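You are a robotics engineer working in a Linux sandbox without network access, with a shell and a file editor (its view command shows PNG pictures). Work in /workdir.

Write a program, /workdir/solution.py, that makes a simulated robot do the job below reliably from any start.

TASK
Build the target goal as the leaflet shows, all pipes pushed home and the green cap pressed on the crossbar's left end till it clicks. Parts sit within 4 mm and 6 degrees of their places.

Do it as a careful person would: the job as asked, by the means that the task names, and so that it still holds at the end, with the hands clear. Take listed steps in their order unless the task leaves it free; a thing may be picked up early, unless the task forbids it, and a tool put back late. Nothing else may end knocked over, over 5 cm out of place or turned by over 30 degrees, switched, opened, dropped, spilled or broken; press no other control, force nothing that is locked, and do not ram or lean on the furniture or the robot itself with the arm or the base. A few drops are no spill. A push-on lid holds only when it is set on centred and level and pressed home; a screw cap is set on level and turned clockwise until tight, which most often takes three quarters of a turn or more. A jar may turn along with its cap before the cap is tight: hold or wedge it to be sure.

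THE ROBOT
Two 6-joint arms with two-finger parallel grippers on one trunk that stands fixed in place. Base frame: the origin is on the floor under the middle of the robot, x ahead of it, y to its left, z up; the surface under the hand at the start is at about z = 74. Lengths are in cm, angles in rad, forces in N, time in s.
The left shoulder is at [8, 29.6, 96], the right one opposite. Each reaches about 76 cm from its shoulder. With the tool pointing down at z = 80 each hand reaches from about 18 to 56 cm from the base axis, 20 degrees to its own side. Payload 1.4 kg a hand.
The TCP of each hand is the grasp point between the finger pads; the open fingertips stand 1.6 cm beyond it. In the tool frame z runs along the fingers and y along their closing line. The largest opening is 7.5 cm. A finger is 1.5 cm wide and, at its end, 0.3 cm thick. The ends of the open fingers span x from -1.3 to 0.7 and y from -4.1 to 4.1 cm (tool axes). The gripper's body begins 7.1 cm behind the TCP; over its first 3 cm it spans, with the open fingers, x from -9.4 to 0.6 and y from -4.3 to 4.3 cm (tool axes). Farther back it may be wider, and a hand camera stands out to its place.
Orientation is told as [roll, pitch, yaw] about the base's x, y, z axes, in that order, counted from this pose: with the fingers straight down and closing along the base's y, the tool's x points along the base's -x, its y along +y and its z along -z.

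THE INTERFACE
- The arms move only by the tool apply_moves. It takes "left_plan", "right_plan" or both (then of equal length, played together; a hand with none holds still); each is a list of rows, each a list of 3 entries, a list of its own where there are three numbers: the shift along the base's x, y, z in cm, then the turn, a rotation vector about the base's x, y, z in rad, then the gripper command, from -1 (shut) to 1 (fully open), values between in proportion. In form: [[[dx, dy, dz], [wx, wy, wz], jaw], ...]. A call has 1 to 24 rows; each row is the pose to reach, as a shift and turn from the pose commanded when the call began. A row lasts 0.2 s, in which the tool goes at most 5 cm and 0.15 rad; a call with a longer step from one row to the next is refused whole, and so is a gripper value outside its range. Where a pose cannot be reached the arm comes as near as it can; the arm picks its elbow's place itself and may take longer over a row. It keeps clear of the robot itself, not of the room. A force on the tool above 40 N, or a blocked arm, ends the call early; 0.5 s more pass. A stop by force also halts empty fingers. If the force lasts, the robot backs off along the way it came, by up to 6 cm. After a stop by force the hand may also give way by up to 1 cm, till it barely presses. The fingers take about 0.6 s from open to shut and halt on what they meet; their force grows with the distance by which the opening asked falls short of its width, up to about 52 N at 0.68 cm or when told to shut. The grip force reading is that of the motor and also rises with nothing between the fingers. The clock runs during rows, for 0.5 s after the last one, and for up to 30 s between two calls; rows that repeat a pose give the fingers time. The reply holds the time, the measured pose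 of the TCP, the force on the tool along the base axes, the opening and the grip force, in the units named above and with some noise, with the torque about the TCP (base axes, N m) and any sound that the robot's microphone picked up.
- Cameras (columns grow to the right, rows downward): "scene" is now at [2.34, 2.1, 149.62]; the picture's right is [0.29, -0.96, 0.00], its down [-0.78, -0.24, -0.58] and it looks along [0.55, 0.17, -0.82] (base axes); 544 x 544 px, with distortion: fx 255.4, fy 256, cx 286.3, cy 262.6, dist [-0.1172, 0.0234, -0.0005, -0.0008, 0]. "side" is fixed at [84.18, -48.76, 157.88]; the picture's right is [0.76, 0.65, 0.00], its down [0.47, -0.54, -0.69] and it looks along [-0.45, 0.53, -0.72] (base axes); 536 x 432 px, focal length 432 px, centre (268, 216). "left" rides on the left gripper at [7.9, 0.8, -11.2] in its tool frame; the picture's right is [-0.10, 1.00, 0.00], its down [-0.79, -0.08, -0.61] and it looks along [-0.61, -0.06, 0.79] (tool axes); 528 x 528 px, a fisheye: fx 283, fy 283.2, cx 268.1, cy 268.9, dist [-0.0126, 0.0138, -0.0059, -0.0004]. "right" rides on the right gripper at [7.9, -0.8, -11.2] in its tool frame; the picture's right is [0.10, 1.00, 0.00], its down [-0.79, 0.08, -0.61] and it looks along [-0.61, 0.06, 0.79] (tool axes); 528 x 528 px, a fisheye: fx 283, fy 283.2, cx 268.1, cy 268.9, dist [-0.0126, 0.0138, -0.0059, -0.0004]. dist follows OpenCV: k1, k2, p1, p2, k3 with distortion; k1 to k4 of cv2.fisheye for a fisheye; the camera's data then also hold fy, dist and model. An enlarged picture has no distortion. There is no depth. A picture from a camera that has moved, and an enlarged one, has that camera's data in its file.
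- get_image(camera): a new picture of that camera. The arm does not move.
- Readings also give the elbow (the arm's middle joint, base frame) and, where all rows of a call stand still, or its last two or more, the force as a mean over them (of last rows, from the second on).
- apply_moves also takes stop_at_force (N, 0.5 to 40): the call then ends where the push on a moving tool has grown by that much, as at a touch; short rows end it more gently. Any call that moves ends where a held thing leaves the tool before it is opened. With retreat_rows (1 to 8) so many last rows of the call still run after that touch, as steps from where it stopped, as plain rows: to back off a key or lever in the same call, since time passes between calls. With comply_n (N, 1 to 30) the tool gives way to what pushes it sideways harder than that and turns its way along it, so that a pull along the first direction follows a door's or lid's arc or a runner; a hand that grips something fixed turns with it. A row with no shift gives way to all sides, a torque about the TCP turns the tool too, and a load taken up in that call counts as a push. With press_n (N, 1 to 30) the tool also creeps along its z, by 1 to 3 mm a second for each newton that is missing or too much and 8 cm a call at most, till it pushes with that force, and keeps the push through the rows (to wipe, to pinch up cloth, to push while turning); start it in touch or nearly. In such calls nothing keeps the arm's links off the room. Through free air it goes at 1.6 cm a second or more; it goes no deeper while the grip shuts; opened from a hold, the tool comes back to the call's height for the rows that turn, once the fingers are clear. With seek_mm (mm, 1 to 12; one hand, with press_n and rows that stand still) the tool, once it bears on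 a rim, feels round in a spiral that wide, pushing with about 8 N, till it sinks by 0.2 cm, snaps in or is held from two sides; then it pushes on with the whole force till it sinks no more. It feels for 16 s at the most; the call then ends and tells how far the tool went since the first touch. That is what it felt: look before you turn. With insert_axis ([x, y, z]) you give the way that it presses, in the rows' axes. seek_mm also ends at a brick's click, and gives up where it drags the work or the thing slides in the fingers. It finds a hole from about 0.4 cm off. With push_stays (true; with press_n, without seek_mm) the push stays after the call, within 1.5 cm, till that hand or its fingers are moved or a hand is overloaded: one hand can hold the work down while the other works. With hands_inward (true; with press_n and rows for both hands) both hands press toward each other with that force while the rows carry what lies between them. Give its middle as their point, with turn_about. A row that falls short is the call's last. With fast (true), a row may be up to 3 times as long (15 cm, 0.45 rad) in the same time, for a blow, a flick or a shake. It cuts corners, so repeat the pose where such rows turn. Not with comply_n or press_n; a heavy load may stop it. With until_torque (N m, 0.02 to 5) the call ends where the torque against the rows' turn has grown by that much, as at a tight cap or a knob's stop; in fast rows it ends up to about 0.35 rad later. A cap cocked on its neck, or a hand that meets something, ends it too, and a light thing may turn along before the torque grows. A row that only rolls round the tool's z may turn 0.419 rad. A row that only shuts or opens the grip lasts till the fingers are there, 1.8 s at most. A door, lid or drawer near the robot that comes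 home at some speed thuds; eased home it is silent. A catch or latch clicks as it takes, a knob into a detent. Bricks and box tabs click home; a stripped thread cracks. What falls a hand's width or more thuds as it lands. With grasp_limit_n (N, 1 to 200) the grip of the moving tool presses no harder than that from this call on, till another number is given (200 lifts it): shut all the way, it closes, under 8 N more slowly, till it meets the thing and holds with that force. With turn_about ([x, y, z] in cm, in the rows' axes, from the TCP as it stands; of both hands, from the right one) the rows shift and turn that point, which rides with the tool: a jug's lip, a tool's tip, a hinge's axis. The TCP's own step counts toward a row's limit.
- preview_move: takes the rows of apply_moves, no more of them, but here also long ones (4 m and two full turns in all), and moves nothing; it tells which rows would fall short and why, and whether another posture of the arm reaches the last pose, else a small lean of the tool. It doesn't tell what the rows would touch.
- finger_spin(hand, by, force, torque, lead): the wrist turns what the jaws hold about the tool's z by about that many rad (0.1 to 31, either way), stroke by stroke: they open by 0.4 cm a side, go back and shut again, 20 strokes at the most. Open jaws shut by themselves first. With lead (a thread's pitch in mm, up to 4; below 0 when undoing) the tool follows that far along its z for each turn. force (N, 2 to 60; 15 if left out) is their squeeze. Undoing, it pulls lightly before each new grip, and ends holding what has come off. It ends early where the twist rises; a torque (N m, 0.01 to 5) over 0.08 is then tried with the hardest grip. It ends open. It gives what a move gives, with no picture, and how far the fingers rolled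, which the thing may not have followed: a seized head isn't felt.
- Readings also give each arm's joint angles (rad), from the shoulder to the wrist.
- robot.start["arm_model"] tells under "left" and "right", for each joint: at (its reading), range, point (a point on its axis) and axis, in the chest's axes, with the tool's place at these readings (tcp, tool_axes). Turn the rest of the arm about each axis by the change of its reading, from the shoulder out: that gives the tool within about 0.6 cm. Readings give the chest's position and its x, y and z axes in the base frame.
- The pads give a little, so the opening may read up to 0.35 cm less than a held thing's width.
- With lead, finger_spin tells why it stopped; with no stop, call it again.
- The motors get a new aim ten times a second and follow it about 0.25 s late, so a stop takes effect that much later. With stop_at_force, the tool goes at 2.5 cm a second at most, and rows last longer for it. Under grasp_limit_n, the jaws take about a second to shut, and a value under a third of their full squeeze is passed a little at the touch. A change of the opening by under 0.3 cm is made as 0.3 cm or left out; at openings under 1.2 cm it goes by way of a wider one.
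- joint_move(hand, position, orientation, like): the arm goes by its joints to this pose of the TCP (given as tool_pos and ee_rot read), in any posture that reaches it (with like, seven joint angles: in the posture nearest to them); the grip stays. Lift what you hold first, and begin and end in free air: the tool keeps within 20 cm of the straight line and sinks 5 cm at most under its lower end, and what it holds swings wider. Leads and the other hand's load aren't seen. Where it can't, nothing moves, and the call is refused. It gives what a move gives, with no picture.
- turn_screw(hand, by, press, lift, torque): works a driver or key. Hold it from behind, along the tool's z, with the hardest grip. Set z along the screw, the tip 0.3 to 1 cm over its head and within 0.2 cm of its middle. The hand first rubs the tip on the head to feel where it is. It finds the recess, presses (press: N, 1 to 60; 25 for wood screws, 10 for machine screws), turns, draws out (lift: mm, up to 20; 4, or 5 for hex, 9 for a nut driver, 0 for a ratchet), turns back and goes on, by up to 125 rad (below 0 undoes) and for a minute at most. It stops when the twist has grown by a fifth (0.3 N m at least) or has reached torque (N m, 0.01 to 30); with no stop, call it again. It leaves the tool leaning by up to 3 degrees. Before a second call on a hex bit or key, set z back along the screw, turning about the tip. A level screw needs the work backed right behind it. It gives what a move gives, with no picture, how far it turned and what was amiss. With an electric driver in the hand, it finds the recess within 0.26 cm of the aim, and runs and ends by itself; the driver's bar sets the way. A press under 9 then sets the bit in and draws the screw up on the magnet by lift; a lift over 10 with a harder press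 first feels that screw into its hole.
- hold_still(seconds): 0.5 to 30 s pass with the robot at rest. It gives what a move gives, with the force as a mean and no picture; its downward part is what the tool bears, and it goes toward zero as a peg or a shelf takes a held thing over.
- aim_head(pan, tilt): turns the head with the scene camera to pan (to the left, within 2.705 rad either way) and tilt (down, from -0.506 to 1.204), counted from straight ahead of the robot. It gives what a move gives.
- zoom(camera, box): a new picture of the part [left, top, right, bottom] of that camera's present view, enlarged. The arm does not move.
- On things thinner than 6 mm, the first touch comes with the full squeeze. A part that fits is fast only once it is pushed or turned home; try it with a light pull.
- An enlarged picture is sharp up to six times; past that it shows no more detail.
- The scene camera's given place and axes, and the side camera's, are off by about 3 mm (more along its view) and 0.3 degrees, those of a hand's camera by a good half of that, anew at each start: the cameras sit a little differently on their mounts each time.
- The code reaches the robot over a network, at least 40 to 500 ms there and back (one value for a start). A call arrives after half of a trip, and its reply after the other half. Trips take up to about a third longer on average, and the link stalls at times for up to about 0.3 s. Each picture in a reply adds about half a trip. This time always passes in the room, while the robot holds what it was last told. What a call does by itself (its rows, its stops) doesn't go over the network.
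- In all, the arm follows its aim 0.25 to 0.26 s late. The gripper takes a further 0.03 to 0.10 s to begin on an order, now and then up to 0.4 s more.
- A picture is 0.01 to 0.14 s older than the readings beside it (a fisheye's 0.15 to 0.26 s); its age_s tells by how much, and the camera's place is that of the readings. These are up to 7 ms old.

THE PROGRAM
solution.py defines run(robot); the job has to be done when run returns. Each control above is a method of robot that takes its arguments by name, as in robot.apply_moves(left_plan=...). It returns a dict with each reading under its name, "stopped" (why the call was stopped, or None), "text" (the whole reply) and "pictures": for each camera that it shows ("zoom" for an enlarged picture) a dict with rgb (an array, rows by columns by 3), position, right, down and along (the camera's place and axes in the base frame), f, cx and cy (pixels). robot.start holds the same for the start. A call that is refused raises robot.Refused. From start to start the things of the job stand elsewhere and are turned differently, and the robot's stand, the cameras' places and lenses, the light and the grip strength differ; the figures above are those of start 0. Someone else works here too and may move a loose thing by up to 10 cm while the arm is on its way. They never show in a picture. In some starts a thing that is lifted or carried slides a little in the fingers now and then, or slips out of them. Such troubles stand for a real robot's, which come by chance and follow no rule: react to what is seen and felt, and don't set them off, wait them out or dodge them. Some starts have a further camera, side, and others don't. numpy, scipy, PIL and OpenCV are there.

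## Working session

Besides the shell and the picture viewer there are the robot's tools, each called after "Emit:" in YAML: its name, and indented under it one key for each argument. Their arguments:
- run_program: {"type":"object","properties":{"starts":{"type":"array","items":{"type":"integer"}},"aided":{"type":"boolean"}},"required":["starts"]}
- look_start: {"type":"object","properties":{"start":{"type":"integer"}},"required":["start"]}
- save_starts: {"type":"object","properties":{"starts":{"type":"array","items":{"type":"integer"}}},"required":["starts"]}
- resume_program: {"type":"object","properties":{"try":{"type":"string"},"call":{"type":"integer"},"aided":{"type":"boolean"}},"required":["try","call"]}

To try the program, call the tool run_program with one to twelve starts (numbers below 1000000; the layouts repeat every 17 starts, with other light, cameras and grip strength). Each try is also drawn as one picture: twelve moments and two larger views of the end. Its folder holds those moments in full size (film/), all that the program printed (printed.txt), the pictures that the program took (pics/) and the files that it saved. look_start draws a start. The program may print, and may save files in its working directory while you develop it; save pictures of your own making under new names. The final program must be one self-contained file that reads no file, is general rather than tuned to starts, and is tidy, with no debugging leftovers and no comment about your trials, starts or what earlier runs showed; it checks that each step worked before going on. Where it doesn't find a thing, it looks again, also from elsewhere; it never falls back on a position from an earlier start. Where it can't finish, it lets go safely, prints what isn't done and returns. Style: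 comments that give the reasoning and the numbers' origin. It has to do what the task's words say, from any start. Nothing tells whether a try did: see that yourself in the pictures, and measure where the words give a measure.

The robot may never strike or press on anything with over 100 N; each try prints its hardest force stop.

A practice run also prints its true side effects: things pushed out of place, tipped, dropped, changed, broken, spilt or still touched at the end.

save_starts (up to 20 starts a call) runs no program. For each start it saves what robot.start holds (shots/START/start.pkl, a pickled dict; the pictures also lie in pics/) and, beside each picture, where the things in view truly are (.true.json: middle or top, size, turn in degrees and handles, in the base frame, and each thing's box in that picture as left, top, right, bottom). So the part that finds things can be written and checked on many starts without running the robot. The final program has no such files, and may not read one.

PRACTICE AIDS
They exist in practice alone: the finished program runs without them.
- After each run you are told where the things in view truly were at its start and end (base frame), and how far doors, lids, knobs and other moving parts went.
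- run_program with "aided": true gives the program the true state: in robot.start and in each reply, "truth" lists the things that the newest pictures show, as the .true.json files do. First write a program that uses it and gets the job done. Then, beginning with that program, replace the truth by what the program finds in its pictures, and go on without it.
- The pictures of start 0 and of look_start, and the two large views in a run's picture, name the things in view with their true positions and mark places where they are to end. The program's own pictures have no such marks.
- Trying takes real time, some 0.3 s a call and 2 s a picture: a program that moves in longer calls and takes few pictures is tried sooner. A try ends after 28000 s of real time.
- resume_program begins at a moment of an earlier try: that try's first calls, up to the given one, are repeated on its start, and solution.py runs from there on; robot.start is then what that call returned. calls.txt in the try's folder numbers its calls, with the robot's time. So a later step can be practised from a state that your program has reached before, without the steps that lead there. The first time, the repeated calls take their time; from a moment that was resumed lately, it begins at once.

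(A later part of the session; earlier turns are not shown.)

```bash
cd /workdir && ls && wc -l src/* && cat build.sh devtail.py exp/f1.py ed.py lg.sh
```

```text
build.sh
dev.py
devtail.py
dimfit.py
ed.py
exp
lg.sh
mont.py
pics
plot.py
resume.txt
runs
shots
solution.py
src
start0
tmp
   224 src/10_geometry.py
   183 src/20_parts.py
   140 src/30_belief.py
   351 src/40_vision.py
    84 src/45_kinematics.py
   205 src/50_arm.py
   178 src/60_room.py
   285 src/70_plan.py
   428 src/80_job.py
  2078 total
#!/bin/bash
# build.sh [experiment]  -> solution.py
cd /workdir
if [ -z "$1" ]; then cat src/*.py > solution.py; else cat src/*.py devtail.py exp/$1.py > solution.py; fi
python3 -c "import ast;ast.parse(open('/workdir/solution.py').read())"
# ---------------------------------------------------------------- development only
import pickle,sys,os,time,types,io,glob,traceback,shutil
from PIL import Image
np.set_printoptions(precision=2,suppress=True,linewidth=200)
_G=globals()
class _P(pickle.Pickler):
    def persistent_id(s,o):
        if isinstance(o,type) and _G.get(o.__name__) is o: return o.__name__
        if isinstance(o,Tap): return 'TAP'
def _load(f,tap):
    u=pickle.Unpickler(open(f,'rb')); u.persistent_load=lambda n: tap if n=='TAP' else _G[n]; return u.load()
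_LOG=[None];_T0=time.time()
def log(*a):
    if _LOG[0] is None: _LOG[0]=open('log.txt','w')
    print('%4d'%(time.time()-_T0),'#%d'%Tap.n,*a,file=_LOG[0],flush=True)
class Tap:
    n=0
    def __init__(s,r): s.r=r; s.start=r.start; s.Refused=r.Refused; s.calls=[]; s.truth={}
    def __getattr__(s,name):
        def f(**k):
            t=time.time(); r=getattr(s.r,name)(**k); Tap.n+=1
            d=dict(r); d['pictures']={a:{x:y for x,y in v.items() if x!='rgb'} for a,v in r.get('pictures',{}).items()}
            s.calls.append((Tap.n,name,k,d,time.time()-t)); s.last=r
            odd=[l for l in r['text'].split('\n')[1:] if not l.startswith(('left_','right_','chest','head','left joints','right joints'))]
            if name not in('zoom','get_image') and (odd or r['stopped']): log('  REPLY',odd,r['stopped'])
            return r
        return f
def checkpoint(job,tag):
    _P(open('cp_%04d.pkl'%Tap.n,'wb')).dump((job,Tap.n,tag)); log('CHECKPOINT',tag)
def overlay(view,sets,k=1):
    im=np.ascontiguousarray(np.clip(view.rgb,0,255).astype(np.uint8))
    for e in sets:
        if not len(e): continue
        off,w=e.match(2.5)
        for p,o,ww in zip(e.uv,off,w):
            cv2.circle(im,tuple(np.round(p*8).astype(int).tolist()),6,(0,255,0) if ww>0 and abs(o)<1.2 else (255,0,255),-1,cv2.LINE_AA,3)
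    return im
def wrap(cls,name,before=None,after=None):
    if not hasattr(cls,name): return
    f=getattr(cls,name)
    def g(s,*a,**k):
        c=before(s,*a,**k) if before else None
        t=time.time(); r=f(s,*a,**k)
        if after: after(s,r,c,time.time()-t,*a,**k)
        return r
    setattr(cls,name,g)
def _study(s,r,c,dt,view,parts=None,*a,**k):
    if QUIET[0] or not r: return
    cam=[n for n,c in s.cameras.items() if c is view.camera][0]
    log('  view',cam,'f%d'%view.f[0],' '.join('%s:%d/%d'%(p.name.replace(' ','')[:6],v[0]*100,v[1]*100) for p,v in r.items()))
    b=s.blockers(view.camera)
    Image.fromarray(overlay(view,[Edges(view,p,[x[1:] for x in b if x[0] is not p]) for p in s.known])).save('ov_%04d.jpg'%Tap.n,quality=88)
wrap(Room,'study',after=_study)
QUIET=[0]
def _sb(s,part,*a): QUIET[0]=1; SC.clear()
def _sa(s,r,c,dt,part,*a): QUIET[0]=0; log('search',part.name,part.known,part.centre,'z',part.pose[:3,2],np.array(SC),'%.0fs'%dt)
SC=[]
wrap(Room,'search',_sb,_sa); wrap(Room,'suppose',after=lambda s,r,*a:SC.append(r))
wrap(Part,'lose',before=lambda s:log('LOST',s.name,s.centre))
def _sbinit(s,*a): log('SETBACK',*a); Exception.__init__(s,*a)
Setback.__init__=_sbinit
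def gname(g):
    R=g.tool[:3,:3]; return 'at%s z%s x%s w%.1f'%(g.tool[:3,3].round(1),R[:,2].round(1),R[:,0].round(1),g.width)
def _route(s,r,c,dt,part,*a):
    log('route',part.name,part.centre,r[0],r[1].name if r[0]=='pick' else '',gname(r[2]) if r[0] in('pick','pass') else '','%.1fs'%dt)
wrap(Planner,'route',after=_route)
MOVES=[]
def _follow(s,r,c,dt,arm,post,*a,**k):
    post=np.atleast_2d(post); e=arm.q-post[-1]; MOVES.append((arm.name,c,post,arm.q,arm.motors,arm.weight(arm.q),Tap.n))
    log('  move',arm.name,len(post),arm.hand.pose[:3,3],'err',arm.hand.pose[:3,3]-arm.tool_at(post[-1])[:3,3],'dq',((post[-1]-c[0])*1e3).round().astype(int),'e',(e*1e3).round().astype(int),'F',arm.force.round(0))
wrap(Rig,'follow',before=lambda s,arm,*a,**k:(arm.q,arm.motors,arm.slack),after=_follow)
wrap(Rig,'grip',after=lambda s,r,c,dt,arm,*a,**k:log('  grip',arm.name,a,arm.opening,s.robot.last[arm.name+'_grip_force']))
def from_truth(job,truth):
    names={'goal frame':'frame','post pad':'pad','tee fitting':'tee','slip cap':'black cap','net panel':'net'}
    for t in truth:
        n=names.get(t['name'],t['name']);c=np.array(t['centre']);R=rot(Z*(t['yaw']+90)*DEG)
        T=pose(c,R@rot(-Y*90*DEG))@shift(-Z*t['size'][2]/2) if t['tilt']>45 else pose((c[0],c[1],t['foot_top_z'][0]),R)
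        p=[p for p in job.parts if p.name==n and not p.known][0]
        p.place(T);p.loosen((.1,.1,.03),(.001,.001,.5*DEG),shift(c));p.known=True
    job.note_stands()
def side(job,point,half=14):
    c=job.robot.start['pictures'].get('side')
    if c is None: return
    l=apply(inv(camera_pose(c)),point); u,v=Lens(c).project(l[None])[0]; h=int(half*c['f']/l[2]); u=int(np.clip(u,h,536-h));v=int(np.clip(v,h,432-h))
    Image.fromarray(job.robot.zoom(camera='side',box=[u-h,v-h,u+h,v+h])['pictures']['zoom']['rgb']).save('ov_%04d.jpg'%Tap.n)
def run(robot):
    tap=Tap(robot)
    try:
        shutil.copy('/workdir/solution.py','solution_used.py')
        if robot.start.get('clock',1)>0:
            job,Tap.n,tag=_load(open('/workdir/resume.txt').read().strip(),tap)
            tap.start=pickle.load(open(os.path.dirname(open('/workdir/resume.txt').read().strip())+'/start.pkl','rb'))
        else: job,tag=None,None
        pickle.dump(tap.start,open('start.pkl','wb'))
        experiment(tap,job,tag)
    except Exception: log(traceback.format_exc()); print(traceback.format_exc()[-150:])
    finally: pickle.dump((tap.calls,MOVES),open('calls.pkl','wb'))
def _watch(s,r,c,dt,part,seat,*a,**k):
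    o=seat.offset(part); log('OFFSET',o[0],o[1]/DEG,'gates',np.array(seat.gates),'doubt',part.doubt(part.pose,seat.hosts[0])*sigmas(1,1/DEG))
wrap(Worker,'watch',after=_watch)
def _press(s,r,c,dt,part,seat,force,*a,**k):
    o=seat.offset(part); log('  press',force,'F',part.holder.force.round(1),o[0],o[1]/DEG,part.holder.opening)
wrap(Worker,'press',after=_press)
def truth_report(job):
    """believed against true places, frame axes"""
    t=job.robot.last.get('truth')
    if not t: return
    names={'goal frame':'frame','post pad':'pad','tee fitting':'tee','slip cap':'black cap','net panel':'net'}
    fr=[x for x in t if x['name']=='goal frame']
    if not fr: return
    c=np.array(fr[0]['centre']); F=pose((c[0],c[1],74),rot(Z*(fr[0]['yaw']+90)*DEG))
    log('TRUE frame',c,fr[0]['yaw'],fr[0]['tilt'],'believed',job.frame.pose[:3,3])
    for p in job.parts[2:]:
        if p.fitted:
            xs=[x for x in t if names.get(x['name'],x['name'])==p.name]
            if xs:
                x=min(xs,key=lambda x:norm(np.array(x['centre'])-p.centre))
                log('TRUE',p.name,apply(inv(F),x['centre']),'yaw %.1f tilt %.1f'%(x['yaw']-fr[0]['yaw'],x['tilt']),np.array(x['foot_top_z'])-74,'believed',apply(inv(job.frame.pose),p.centre),rotvec((inv(job.frame.pose)@p.pose)[:3,:3])/DEG)
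wrap(Worker,'inspect',after=lambda s,r,c,dt,part,seat,*a:log('END',seat.offset(part)[0],seat.offset(part)[1]/DEG))
def experiment(robot,job,tag):
    if job is None:
        job=Worker(robot); job.prepare(); tag=0
        Image.fromarray(np.uint8(np.clip(job.snap('scene',[apply(job.leaflet.pose,(3,-9,5))],13).rgb,0,255))).save('leaflet.jpg')
        checkpoint(job,0)
    for p,(n,k) in zip(job.parts,kit()): p.kind=k
    for i,(name,seat) in enumerate(job.steps()):
        if i<tag: continue
        log('STEP',i,name)
        job.complete(name,seat)
        side(job,job.frame.centre+8*Z,20); truth_report(job)
        checkpoint(job,i+1)
    for a in job.arms: job.park(a)
    job.study(job.snap('scene',[job.frame.centre+8*Z],20)); truth_report(job); log('DONE')
import glob
def sub(key,old,new):
    f=glob.glob(f'/workdir/src/{key}*.py')[0] if key[0].isdigit() else key
    s=open(f).read(); assert s.count(old)==1,(f,s.count(old),old[:60]); open(f,'w').write(s.replace(old,new))
def span(key,a,b,new):
    f=glob.glob(f'/workdir/src/{key}*.py')[0] if key[0].isdigit() else key
    s=open(f).read(); assert s.count(a)==1,(f,s.count(a),a); i=s.index(a); j=s.index(b,i+1) if b else len(s); open(f,'w').write(s[:i]+new+s[j:])
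#!/bin/bash
# lg.sh run [from-call] [to-call] [pattern]
awk -v a=${2:-0} -v b=${3:-99999} '{n=substr($2,2)+0; if($2!~/^#/)n=last; last=n; if(n>=a&&n<=b)print}' /workdir/runs/$1*/log.txt | grep -E "${4:-STEP|route|OFFSET|press|END|REPLY|grip|SETB|Error}" | sed -e 's/gates.*//' -e 's/  */ /g' -e 's/^ *[0-9]* #/#/' | cut -c1-${W:-150}
```

```bash
cd /workdir && cat src/10_geometry.py src/20_parts.py src/30_belief.py
```

```text
import functools
import itertools
import operator
from collections import namedtuple

import cv2
import numpy as np
from scipy.sparse.csgraph import dijkstra
from scipy.spatial import ConvexHull
from scipy.spatial.transform import Rotation

# ======================================================================================
# Geometry. Lengths are in cm, angles in rad, poses are 4 x 4 matrices.
# ======================================================================================

X, Y, Z = np.eye(3)
DEG = np.pi / 180
norm, inv, first = np.linalg.norm, np.linalg.inv, operator.itemgetter(0)


def unit(v):
    return v / (norm(v, axis=-1, keepdims=True) + 1e-12)


def skew(v):
    return np.array([[0, -v[2], v[1]], [v[2], 0, -v[0]], [-v[1], v[0], 0.0]])


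def rot(v):
    return cv2.Rodrigues(np.array(v, float))[0]


def rotvec(R):
    v = np.array([R[2, 1] - R[1, 2], R[0, 2] - R[2, 0], R[1, 0] - R[0, 1]]) / 2
    sin, cos = np.sqrt(v @ v), (R[0, 0] + R[1, 1] + R[2, 2] - 1) / 2
    if cos < -0.99:
        return Rotation.from_matrix(R).as_rotvec()
    return v if sin < 1e-9 else v * np.arctan2(sin, cos) / sin


def spin(axis, angle):
    """Rotation matrices about one axis for an array of angles."""
    K, angle = skew(axis), np.asarray(angle)[..., None, None]
    return np.eye(3) + np.sin(angle) * K + (1 - np.cos(angle)) * (K @ K)


def pose(p=(0, 0, 0), R=np.eye(3)):
    T = np.zeros(np.broadcast_shapes(np.shape(p)[:-1], R.shape[:-2]) + (4, 4))
    T[..., :3, :3], T[..., :3, 3], T[..., 3, 3] = R, p, 1
    return T


def shift(v):
    return pose(v)


def turn(v, about=(0, 0, 0)):
    R = rot(v)
    return pose(about - R @ about, R)


def apply(T, points):
    """Points carried by a pose, or by each of an array of poses."""
    if T.ndim == 2:
        return np.asarray(points) @ T[:3, :3].T + T[:3, 3]
    return points @ np.swapaxes(T[..., :3, :3], -1, -2) + T[..., None, :3, 3]


def adjoint(T):
    """Carries a small motion (shift, turn) from the axes of T to those of its parent."""
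    A = np.zeros((6, 6))
    A[:3, :3] = A[3:, 3:] = T[:3, :3]
    A[:3, 3:] = skew(T[:3, 3]) @ T[:3, :3]
    return A


def swing(a, b):
    """The rotation vector of the shortest turn from direction a to direction b."""
    axis = np.cross(a, b)
    return unit(axis) * np.arctan2(norm(axis), np.dot(a, b))


def between(A, B, share):
    """The pose that lies a share of the straight way from A to B."""
    R = rot(share * rotvec(B[:3, :3] @ A[:3, :3].T)) @ A[:3, :3]
    return pose(A[:3, 3] + share * (B[:3, 3] - A[:3, 3]), R)


def gap(A, B):
    """Distance and angle between two poses."""
    return norm(A[:3, 3] - B[:3, 3]), norm(rotvec(A[:3, :3] @ B[:3, :3].T))


def heading(v):
    return np.arctan2(v[1], v[0])


def spread(length, step, least=2):
    """Evenly spaced shares of a length, about a step apart, that leave out both ends."""
    n = max(least, int(length / step))
    return (np.arange(n)[:, None] + 0.5) / n


class Tube:
    """A round rod or pipe from a to b. `ends` tells which of its rims show as edges."""

    def __init__(self, a, b, radius, colour=None, bore=0.0, ends=(True, True)):
        self.a, self.b = np.array(a, float), np.array(b, float)
        self.radius, self.bore, self.colour, self.ends = radius, bore, colour, ends
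        self.length = norm(self.b - self.a)
        self.axis = (self.b - self.a) / self.length
        self.centre, self.reach = (self.a + self.b) / 2, np.hypot(self.length / 2, radius)

    def _spokes(self, radius, step, least):
        u = unit(np.cross(self.axis, X if abs(self.axis[0]) < 0.7 else Y))
        angle = 2 * np.pi * spread(2 * np.pi * radius, step, least)
        return np.cos(angle) * u + np.sin(angle) * np.cross(self.axis, u)

    def edges(self, eye, step):
        """Yields points, tangents, outward directions and whether each is on the outline."""
        side = eye - self.a - (eye - self.a) @ self.axis * self.axis
        if norm(side) > self.radius * 1.05:
            cos = self.radius / norm(side)
            across = np.cross(self.axis, unit(side)) * np.sqrt(1 - cos ** 2)
            line = self.a + spread(self.length, step) * (self.b - self.a)
            for out in (unit(side) * cos + across, unit(side) * cos - across):
                yield line + out * self.radius, self.axis, out, True
        for shown, centre, face in zip(self.ends, (self.a, self.b), (-self.axis, self.axis)):
            if not shown:
                continue
            out = self._spokes(self.radius, step, 12)
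            rim, tangent = centre + out * self.radius, np.cross(self.axis, out)
            facing = (eye - centre) @ face > 0
            outline = (np.sum((eye - rim) * out, axis=1) > 0) != facing
            seen = outline | facing
            yield rim[seen], tangent[seen], out[seen] + face, outline[seen]
            if self.bore and facing:
                yield centre + out * self.bore, tangent, -out, False

    def hides(self, points, eye, grow):
        """Which points it hides from the eye when it is `grow` bigger all round."""
        start, ray = points - self.a, eye - points
        s, r = start @ self.axis, ray @ self.axis + 1e-9
        t0, t1 = (-grow - s) / r, (self.length + grow - s) / r
        start, ray = start - s[:, None] * self.axis, ray - r[:, None] * self.axis
        rr = np.sum(ray * ray, axis=1) + 1e-9
        nearest = -np.sum(start * ray, axis=1) / rr
        miss = np.sum(start * start, axis=1) - nearest ** 2 * rr
        half = np.sqrt(np.maximum((self.radius + grow) ** 2 - miss, 0) / rr)
        first = np.maximum(np.maximum(np.minimum(t0, t1), nearest - half), 0)
        last = np.minimum(np.minimum(np.maximum(t0, t1), nearest + half), 1)
        hidden = first < last
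        if self.bore > max(grow, 0):
            half = np.sqrt(np.maximum((self.bore - grow) ** 2 - miss, 0) / rr)
            hidden &= (first < nearest - half) | (last > nearest + half)
        return hidden

    def distance(self, points):
        """Signed distance from its outer surface."""
        along = (points - self.centre) @ self.axis
        radial = norm(points - self.centre - along[:, None] * self.axis, axis=1) - self.radius
        axial = np.abs(along) - self.length / 2
        return (np.hypot(np.maximum(radial, 0), np.maximum(axial, 0))
                + np.minimum(np.maximum(radial, axial), 0))

    def surface(self, step):
        line = np.linspace(self.a, self.b, int(self.length / step) + 2)
        rings = line[:, None] + self.radius * self._spokes(self.radius, step, 6)
        return np.vstack([rings.reshape(-1, 3), self.a, self.b])


class Hull:
    """A convex solid with the given corners."""

    def __init__(self, corners, colour=None):
        self.corners, self.colour = np.array(corners, float), colour
        hull = ConvexHull(self.corners)
        planes = np.unique(hull.equations.round(6), axis=0)
        self.normals, self.offsets = planes[:, :3], planes[:, 3]
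        self.creases = []
        for i, neighbours in enumerate(hull.neighbors):
            for j in neighbours:
                m, n = hull.equations[i, :3], hull.equations[j, :3]
                if i < j and m @ n < 0.999:
                    a, b = self.corners[np.intersect1d(hull.simplices[i], hull.simplices[j])]
                    self.creases.append((a, b, m, n))
        self.triangles = self.corners[hull.simplices]
        self.centre = self.corners.mean(axis=0)
        self.reach = norm(self.corners - self.centre, axis=1).max()

    def edges(self, eye, step):
        for a, b, m, n in self.creases:
            facing = (eye - a) @ m > 0, (eye - a) @ n > 0
            if any(facing):
                yield a + spread(norm(b - a), step) * (b - a), unit(b - a), m + n, not all(facing)

    def hides(self, points, eye, grow):
        height = points @ self.normals.T + self.offsets - grow
        rate = (eye - points) @ self.normals.T + 1e-9
        t = -height / rate
        return (np.maximum(np.where(rate < 0, t, 0).max(axis=1), 0)
                < np.minimum(np.where(rate > 0, t, 1).min(axis=1), 1))

    def distance(self, points):
        return (points @ self.normals.T + self.offsets).max(axis=1)

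    def surface(self, step):
        lines = [a + spread(norm(b - a), step, 0) * (b - a) for a, b, _, _ in self.creases]
        return np.vstack([self.corners, self.triangles.mean(axis=1)] + lines)


def box(xs, ys, zs, colour=None):
    return Hull(list(itertools.product(xs, ys, zs)), colour)


def skin_of(solids, step):
    return np.vstack([solid.surface(step) for solid in solids])


def distance_to(solids, points):
    flat = points.reshape(-1, 3)
    return np.min([solid.distance(flat) for solid in solids], axis=0).reshape(points.shape[:-1])


# ======================================================================================
# The kit. Sizes are measured from enlarged pictures. Each part has its origin in the
# middle of its underside as it is fitted, with z up, y to the left and x to the back.
# ======================================================================================

TABLE = 74.0                 # height of the table top, from the robot's description
TRAY = 74.6                  # floor of the two trays
CRADLE = 76.83               # axis of a pipe on its cradles
PIPE, PIPE_BORE = 1.065, 0.78         # radii of half-inch pipe
FITTING, FITTING_BORE = 1.415, 1.18   # radii of sockets, caps and the tees' stems
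HALF_WIDTH, HALF_DEPTH = 12.5, 6.0    # from the frame's middle to its four sockets
SOCKET_TOP, SOCKET_FLOOR = 5.86, 2.87
PLATE = 0.35                 # top of the frame's green plate
SLOT_X, SLOT_PITCH, SLOT_TOP = -0.5, 6.8, 2.15
SHORT, LONG = 12.97, 16.97   # lengths of the pipes
BAR_SHAFT, BAR = 31.3, 33.25  # the crossbar up to its collar, and with it
CAP_HEIGHT, CAP_DEPTH = 2.0, 1.8
NET_HEIGHT, PAD_HEIGHT = 8.0, 10.97
TEE_AXIS, TEE_HALF, TEE_DEPTH = 3.88, 2.19, 2.4
DISC = 2.6                   # radius of a target
TARGET_HEIGHT = {"yellow": 7.6, "blue": 11.6, "orange": 7.6}   # leaflet, left to right


def frame_shape():
    w, d, h, stub = HALF_WIDTH, HALF_DEPTH, FITTING, 3.4
    solids = [box((-7.2, d), (-w, w), (0, PLATE), "green"),
              Tube((d, stub - w, h), (d, w - stub, h), PIPE, "white", ends=(False, False))]
    for side in (1, -1):
        y = side * w
        solids += [Tube((stub - d, y, h), (d - stub, y, h), PIPE, "white", ends=(False, False)),
                   Tube((d, y, h), (d, y - side * stub, h), FITTING, "white", ends=(False, True))]
        for x in (d, -d):
            end = x - np.sign(x) * stub
            solids += [Tube((x, y, 0), (x, y, SOCKET_TOP), FITTING, "white", FITTING_BORE),
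                       Tube((x, y, 0.1), (x, y, SOCKET_FLOOR), FITTING - 0.1),
                       Tube((x, y, h), (end, y, h), FITTING, "white", ends=(False, True))]
    for y in (SLOT_PITCH, 0, -SLOT_PITCH):
        for dx, dy in ((0.83, 1.13), (0.44, 0.74)):      # the block, and the slot in it
            solids.append(box((SLOT_X - dx, SLOT_X + dx), (y - dy, y + dy), (PLATE, SLOT_TOP), "black"))
    return solids


def pipe_shape(length):
    return [Tube((0, 0, 0), (0, 0, length), PIPE, "white", PIPE_BORE)]


def bar_shape():
    """The crossbar runs along its z from the free end to the collar."""
    return [Tube((0, 0, 0), (0, 0, BAR_SHAFT), PIPE, "white", PIPE_BORE, (True, False)),
            Tube((0, 0, BAR_SHAFT), (0, 0, BAR), FITTING, "white")]


def cap_shape(colour):
    """The low dome on top has no edge of its own, so the model ends at the shoulder."""
    return [Tube((0, 0, 0), (0, 0, CAP_HEIGHT), FITTING, colour)]


def pad_shape():
    return [Tube((0, 0, 0), (0, 0, PAD_HEIGHT), 1.99, "red", 1.33)]


def tee_shape():
    return [Tube((0, 0, 0), (0, 0, TEE_AXIS - 1.1), FITTING, "white", FITTING_BORE, (True, False)),
            Tube((0, -TEE_HALF, TEE_AXIS), (0, TEE_HALF, TEE_AXIS), 1.47, "white", 1.28)]


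def net_shape():
    rail = (1.42 - HALF_WIDTH, HALF_WIDTH - 1.42)
    sleeves = [Tube((0, y, 0), (0, y, NET_HEIGHT), 1.46, "black", 1.29) for y in (HALF_WIDTH, -HALF_WIDTH)]
    rails = [box((-0.25, 0.25), rail, zs, "black") for zs in ((0, 0.8), (NET_HEIGHT - 0.8, NET_HEIGHT))]
    return sleeves + rails + [box((-0.05, 0.05), rail, (0.8, NET_HEIGHT - 0.8))]


def target_shape(colour):
    middle = TARGET_HEIGHT[colour] - DISC
    return [Tube((-0.4, 0, middle), (0.4, 0, middle), DISC, colour),
            box((-0.4, 0.4), (-0.7, 0.7), (0, middle - DISC + 0.12), colour)]


def leaflet_shape():
    """An A3 sheet that leans back by 30 degrees."""
    sheet = box((0, 0.2), (-21, 21), (0, 29.7)).corners
    return [Hull(apply(turn(Y * 30 * DEG), sheet), "white")]


@functools.cache
def cradle_shape():
    return [box((-0.9, 0.9), ys, (TRAY, top))
            for ys, top in (((-2.3, 2.3), 75.7), ((1.2, 2.1), 77.1), ((-2.1, -1.2), 77.1))]


@functools.cache
def holder_shape():
    return [box((-0.9, 0.9), (-1.2, 1.2), (TABLE, 76.6))]


def palm_shape(lens):
    """The gripper without fingers, in its tool frame: slide, motor, plug, stalk and camera."""
    back = apply(lens, -2.3 * Z)
    return [box((-9.4, 0.6), (-4.3, 4.3), (-9.3, -7.1)), Tube((-4.4, 0, -9.3), (-4.4, 0, -19.5), 3.0),
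            box((-9.4, -7), (-1.5, 1.5), (-12.5, -9.3)),
            Tube((-1.4, 0, -12.5), back, 0.7), Tube(apply(lens, -0.4 * Z), back, 1.45)]


@functools.lru_cache
def fingers_shape(opening):
    outline = [(0.6, 0, 1.5), (0.6, 0.3, 1.5), (-0.4, 0, 1.6), (-0.4, 0.3, 1.6),
               (-1.5, 0, -7.1), (0.4, 2.6, -6.1), (0.4, 2.6, -7.1),
               (-7.4, 0, -6.1), (-7.4, 0, -7.1), (-8.4, 2.6, -6.1), (-8.4, 2.6, -7.1)]
    return [Hull([(x, side * (opening / 2 + y), z) for x, y, z in outline]) for side in (1, -1)]


# The tool's pose in a part's frame, the part's width there, and how little it is liked.
Grasp = namedtuple("Grasp", "tool width cost")
# What like parts share: their solids, the turns that leave them looking the same, their
# grasps, the ways that they can rest (first as they are laid out) and the squeeze in N.
Kind = namedtuple("Kind", "solids twins grasps rests squeeze")

UPRIGHT, LYING, SIDEWAYS, UPSIDE_DOWN = (turn(v * np.pi) for v in (0 * Z, Y / 2, X / 2, Y))
ROUND = pose(R=spin(Z, np.arange(0, 360, 15) * DEG))
TWO_WAYS = ROUND[::12]


def grasps(width, heights, pitches, yaws=(0,), bite=0.0, cost=0.0):
    """Grasps on a part's z axis, which passes `bite` beyond the TCP."""
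    return [Grasp(pose(Z * height, tool_axes(yaw * DEG, pitch * DEG)) @ shift((0.2, 0, -bite)),
                  width, cost + (pitch / 120) ** 2)
            for height, pitch, yaw in itertools.product(heights, pitches, yaws)]


def either_end(length):
    return np.concatenate([ROUND, ROUND @ turn(Y * np.pi, Z * length / 2)])


def pipe_kind(length):
    heights = np.linspace(length / 2, length - 1.7, 3)
    return Kind(pipe_shape(length), either_end(length),
                grasps(2 * PIPE, heights, range(-90, 91, 15)), [LYING, UPRIGHT], 200)


def cap_kind(colour):
    held = grasps(2 * FITTING, [1.25], range(-60, 61, 15), bite=0.75)
    from_below = grasps(2 * FITTING, [1.0], range(90, 271, 30), bite=0.9, cost=1)
    return Kind(cap_shape(colour), ROUND, held + from_below, [UPRIGHT, LYING, UPSIDE_DOWN], 200)


def target_kind(colour):
    middle = TARGET_HEIGHT[colour] - DISC
    by_rim = grasps(2 * DISC, [middle], range(-15, 61, 15))
    by_faces = grasps(0.8, [middle + 1], range(-75, 76, 25), [90], cost=0.2)
    from_flat = grasps(2 * DISC, [middle], (-90, -60, 75, 90, 120), bite=1.3, cost=1)
    return Kind(target_shape(colour), TWO_WAYS, by_rim + by_faces + from_flat, [UPRIGHT, LYING], 200)


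def tee_kind():
    by_ends = grasps(2 * TEE_HALF, [TEE_AXIS], range(-90, 121, 15), bite=-0.1)
    across = grasps(2.94, [TEE_AXIS], range(-90, 91, 15), [90])
    by_stem = grasps(2 * FITTING, [1.3], (60, 90, 120, 150), range(0, 180, 30), bite=0.8, cost=1)
    return Kind(tee_shape(), TWO_WAYS, by_ends + across + by_stem, [UPRIGHT, LYING, SIDEWAYS], 200)


def net_kind():
    on_sleeve = grasps(2.92, (4.0, 6.0), range(15, 91, 15), range(30, 151, 15), bite=0.3)
    held = [g._replace(tool=shift(-HALF_WIDTH * Y) @ g.tool) for g in on_sleeve]
    return Kind(net_shape(), TWO_WAYS, held, [UPRIGHT, LYING], 200)


def kit():
    """The names and kinds of all things, those first that are the hardest to mistake."""
    bar = Kind(bar_shape(), ROUND,
               grasps(2 * FITTING, [BAR - 0.8], range(-90, 91, 15), bite=0.7)
               + grasps(2 * PIPE, (17, 20, 23), (-120, -105, -90, -60, -45, 45, 60, 75, 90, 105, 120)),
               [LYING], 200)
    pad = Kind(pad_shape(), either_end(PAD_HEIGHT),
               grasps(3.98, (5.5, 7.5, 9.5), range(-90, 91, 15)), [UPRIGHT, LYING], 15)
    return [("frame", Kind(frame_shape(), ROUND[:1], [], [UPRIGHT], 0)),
            ("leaflet", Kind(leaflet_shape(), ROUND[:1], [], [UPRIGHT], 0)),
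            ("net", net_kind()), *[(colour + " target", target_kind(colour)) for colour in TARGET_HEIGHT],
            *[("pad", pad)] * 2, *[("short pipe", pipe_kind(SHORT))] * 2, ("crossbar", bar),
            *[("long pipe", pipe_kind(LONG))] * 2, *[("tee", tee_kind())] * 2,
            ("green cap", cap_kind("green")), *[("black cap", cap_kind("black"))] * 2]


# ======================================================================================
# What is known about the room: one Kalman filter over the poses of the parts, the hands
# and the cameras. Keeping them together matters, since the offset between a held part
# and its seat is known far better than where either of them is.
# ======================================================================================


def sigmas(shift_by, turn_by):
    return np.r_[np.broadcast_to(shift_by, 3), np.broadcast_to(turn_by, 3)]


class Belief:
    def __init__(self):
        self.P = np.zeros((0, 0))
        self.unknowns = []

    def add(self, unknown, sigma):
        n = len(self.P)
        self.P = np.pad(self.P, (0, len(sigma)))
        self.P[n:, n:] = np.diag(np.square(sigma))
        self.unknowns.append(unknown)
        return slice(n, len(self.P))

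    def save(self):
        return self.P.copy(), [u.value.copy() for u in self.unknowns]

    def restore(self, saved, step=None):
        """Goes back to a saved state, moved by `step` if one is given."""
        self.P = saved[0].copy()
        for unknown, value in zip(self.unknowns, saved[1]):
            unknown.value = value.copy() if step is None else unknown.moved(value, step[unknown.slot])

    def observe(self, H, miss, sigma):
        """Takes in that H times the unknowns should change by `miss`, give or take `sigma`."""
        gain = self.P @ H.T @ inv(H @ self.P @ H.T + np.diag(np.square(sigma)))
        self.restore(self.save(), gain @ miss)
        shrink = gain @ H @ self.P
        self.P -= (shrink + shrink.T) / 2


class Node:
    """An uncertain pose (`value`) relative to a parent, or to the base if it has none."""

    def __init__(self, belief, value, sigma, parent=None):
        self.belief, self.value, self.parent = belief, value, parent
        self.slot = belief.add(self, sigma)

    @staticmethod
    def moved(value, step):
        return value @ pose(step[:3], rot(step[3:]))

    @property
    def pose(self):
        return self.value if self.parent is None else self.parent.pose @ self.value

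    def motion(self):
        """How it moves, in base axes, with each of the filter's unknowns."""
        G = np.zeros((6, len(self.belief.P))) if self.parent is None else self.parent.motion()
        G[:, self.slot] += adjoint(self.pose)
        return G

    def loosen(self, shift_by, turn_by, frame=None):
        """Admits that it may have moved, along and about the axes of `frame`."""
        A = np.eye(6) if frame is None else adjoint(inv(self.pose) @ frame)
        self.belief.P[self.slot, self.slot] += A @ np.diag(sigmas(shift_by, turn_by) ** 2) @ A.T

    def fade(self, keep, sigma):
        """Lets an offset decay toward nought, with `sigma` as its lasting scatter."""
        P = self.belief.P
        self.value = between(np.eye(4), self.value, keep)
        P[self.slot] *= keep
        P[:, self.slot] *= keep
        P[self.slot, self.slot] += np.diag(sigma ** 2) * (1 - keep ** 2)

    def place(self, value, parent=None):
        """Forgets all about it and sets it anew."""
        self.value, self.parent = value, parent
        self.belief.P[self.slot] = 0
        self.belief.P[:, self.slot] = 0

    def attach(self, parent):
        """From now on it rides with another parent; it stays where it is."""
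        T, G, P = self.pose, self.motion(), self.belief.P
        if parent is not None:
            G -= parent.motion()
        F = adjoint(inv(T)) @ G
        self.parent, self.value = parent, T if parent is None else inv(parent.pose) @ T
        rows = F @ P
        P[self.slot], P[:, self.slot] = rows, rows.T
        P[self.slot, self.slot] = rows @ F.T

    def doubt(self, frame, other=None):
        """Standard deviations of its pose against another node, in the axes of `frame`."""
        G = adjoint(inv(frame)) @ (self.motion() - (0 if other is None else other.motion()))
        return np.sqrt(np.maximum(np.diag(G @ self.belief.P @ G.T), 0))


class Part(Node):
    def __init__(self, belief, name, kind):
        super().__init__(belief, np.eye(4), np.zeros(6))
        self.name, self.kind, self.solids = name, kind, kind.solids
        self.colour = kind.solids[0].colour
        self.round = len(kind.twins) > 2
        self.skin = skin_of(kind.solids, 1.5)
        self.middle = (self.skin.min(axis=0) + self.skin.max(axis=0)) / 2
        self.reach = norm(self.skin - self.middle, axis=1).max()
        self.known = False      # its place is known
        self.fitted = False     # it is part of the goal
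        self.holder = None      # the arm that carries it
        self.hints = []         # poses at which to look first if it is lost

    @property
    def centre(self):
        return apply(self.pose, self.middle)

    def pierces(self, other):
        return distance_to(other.solids, apply(inv(other.pose) @ self.pose, self.skin)).min() < -0.6

    def lose(self):
        """Admits that it is not where it was thought to be."""
        self.hints = [self.pose]
        self.place(self.pose)
        self.known, self.holder = False, None

    def relabel(self, twin):
        """Counts its pose from another of the turns that look the same."""
        A, P = adjoint(inv(twin)), self.belief.P
        self.value = self.value @ twin
        P[self.slot] = A @ P[self.slot]
        P[:, self.slot] = P[:, self.slot] @ A.T

    def pin(self, points, other, direction, values, sigma):
        """Takes in where some of its points lie along a direction of another node or the base."""
        frame = np.eye(4) if other is None else other.pose
        points = apply(inv(frame) @ self.pose, points)
        G = adjoint(inv(frame)) @ (self.motion() - (0 if other is None else other.motion()))
        H = np.c_[direction + 0 * points, np.cross(points, direction)] @ G
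        self.belief.observe(H, values - points @ direction, np.full(len(points), sigma))
```

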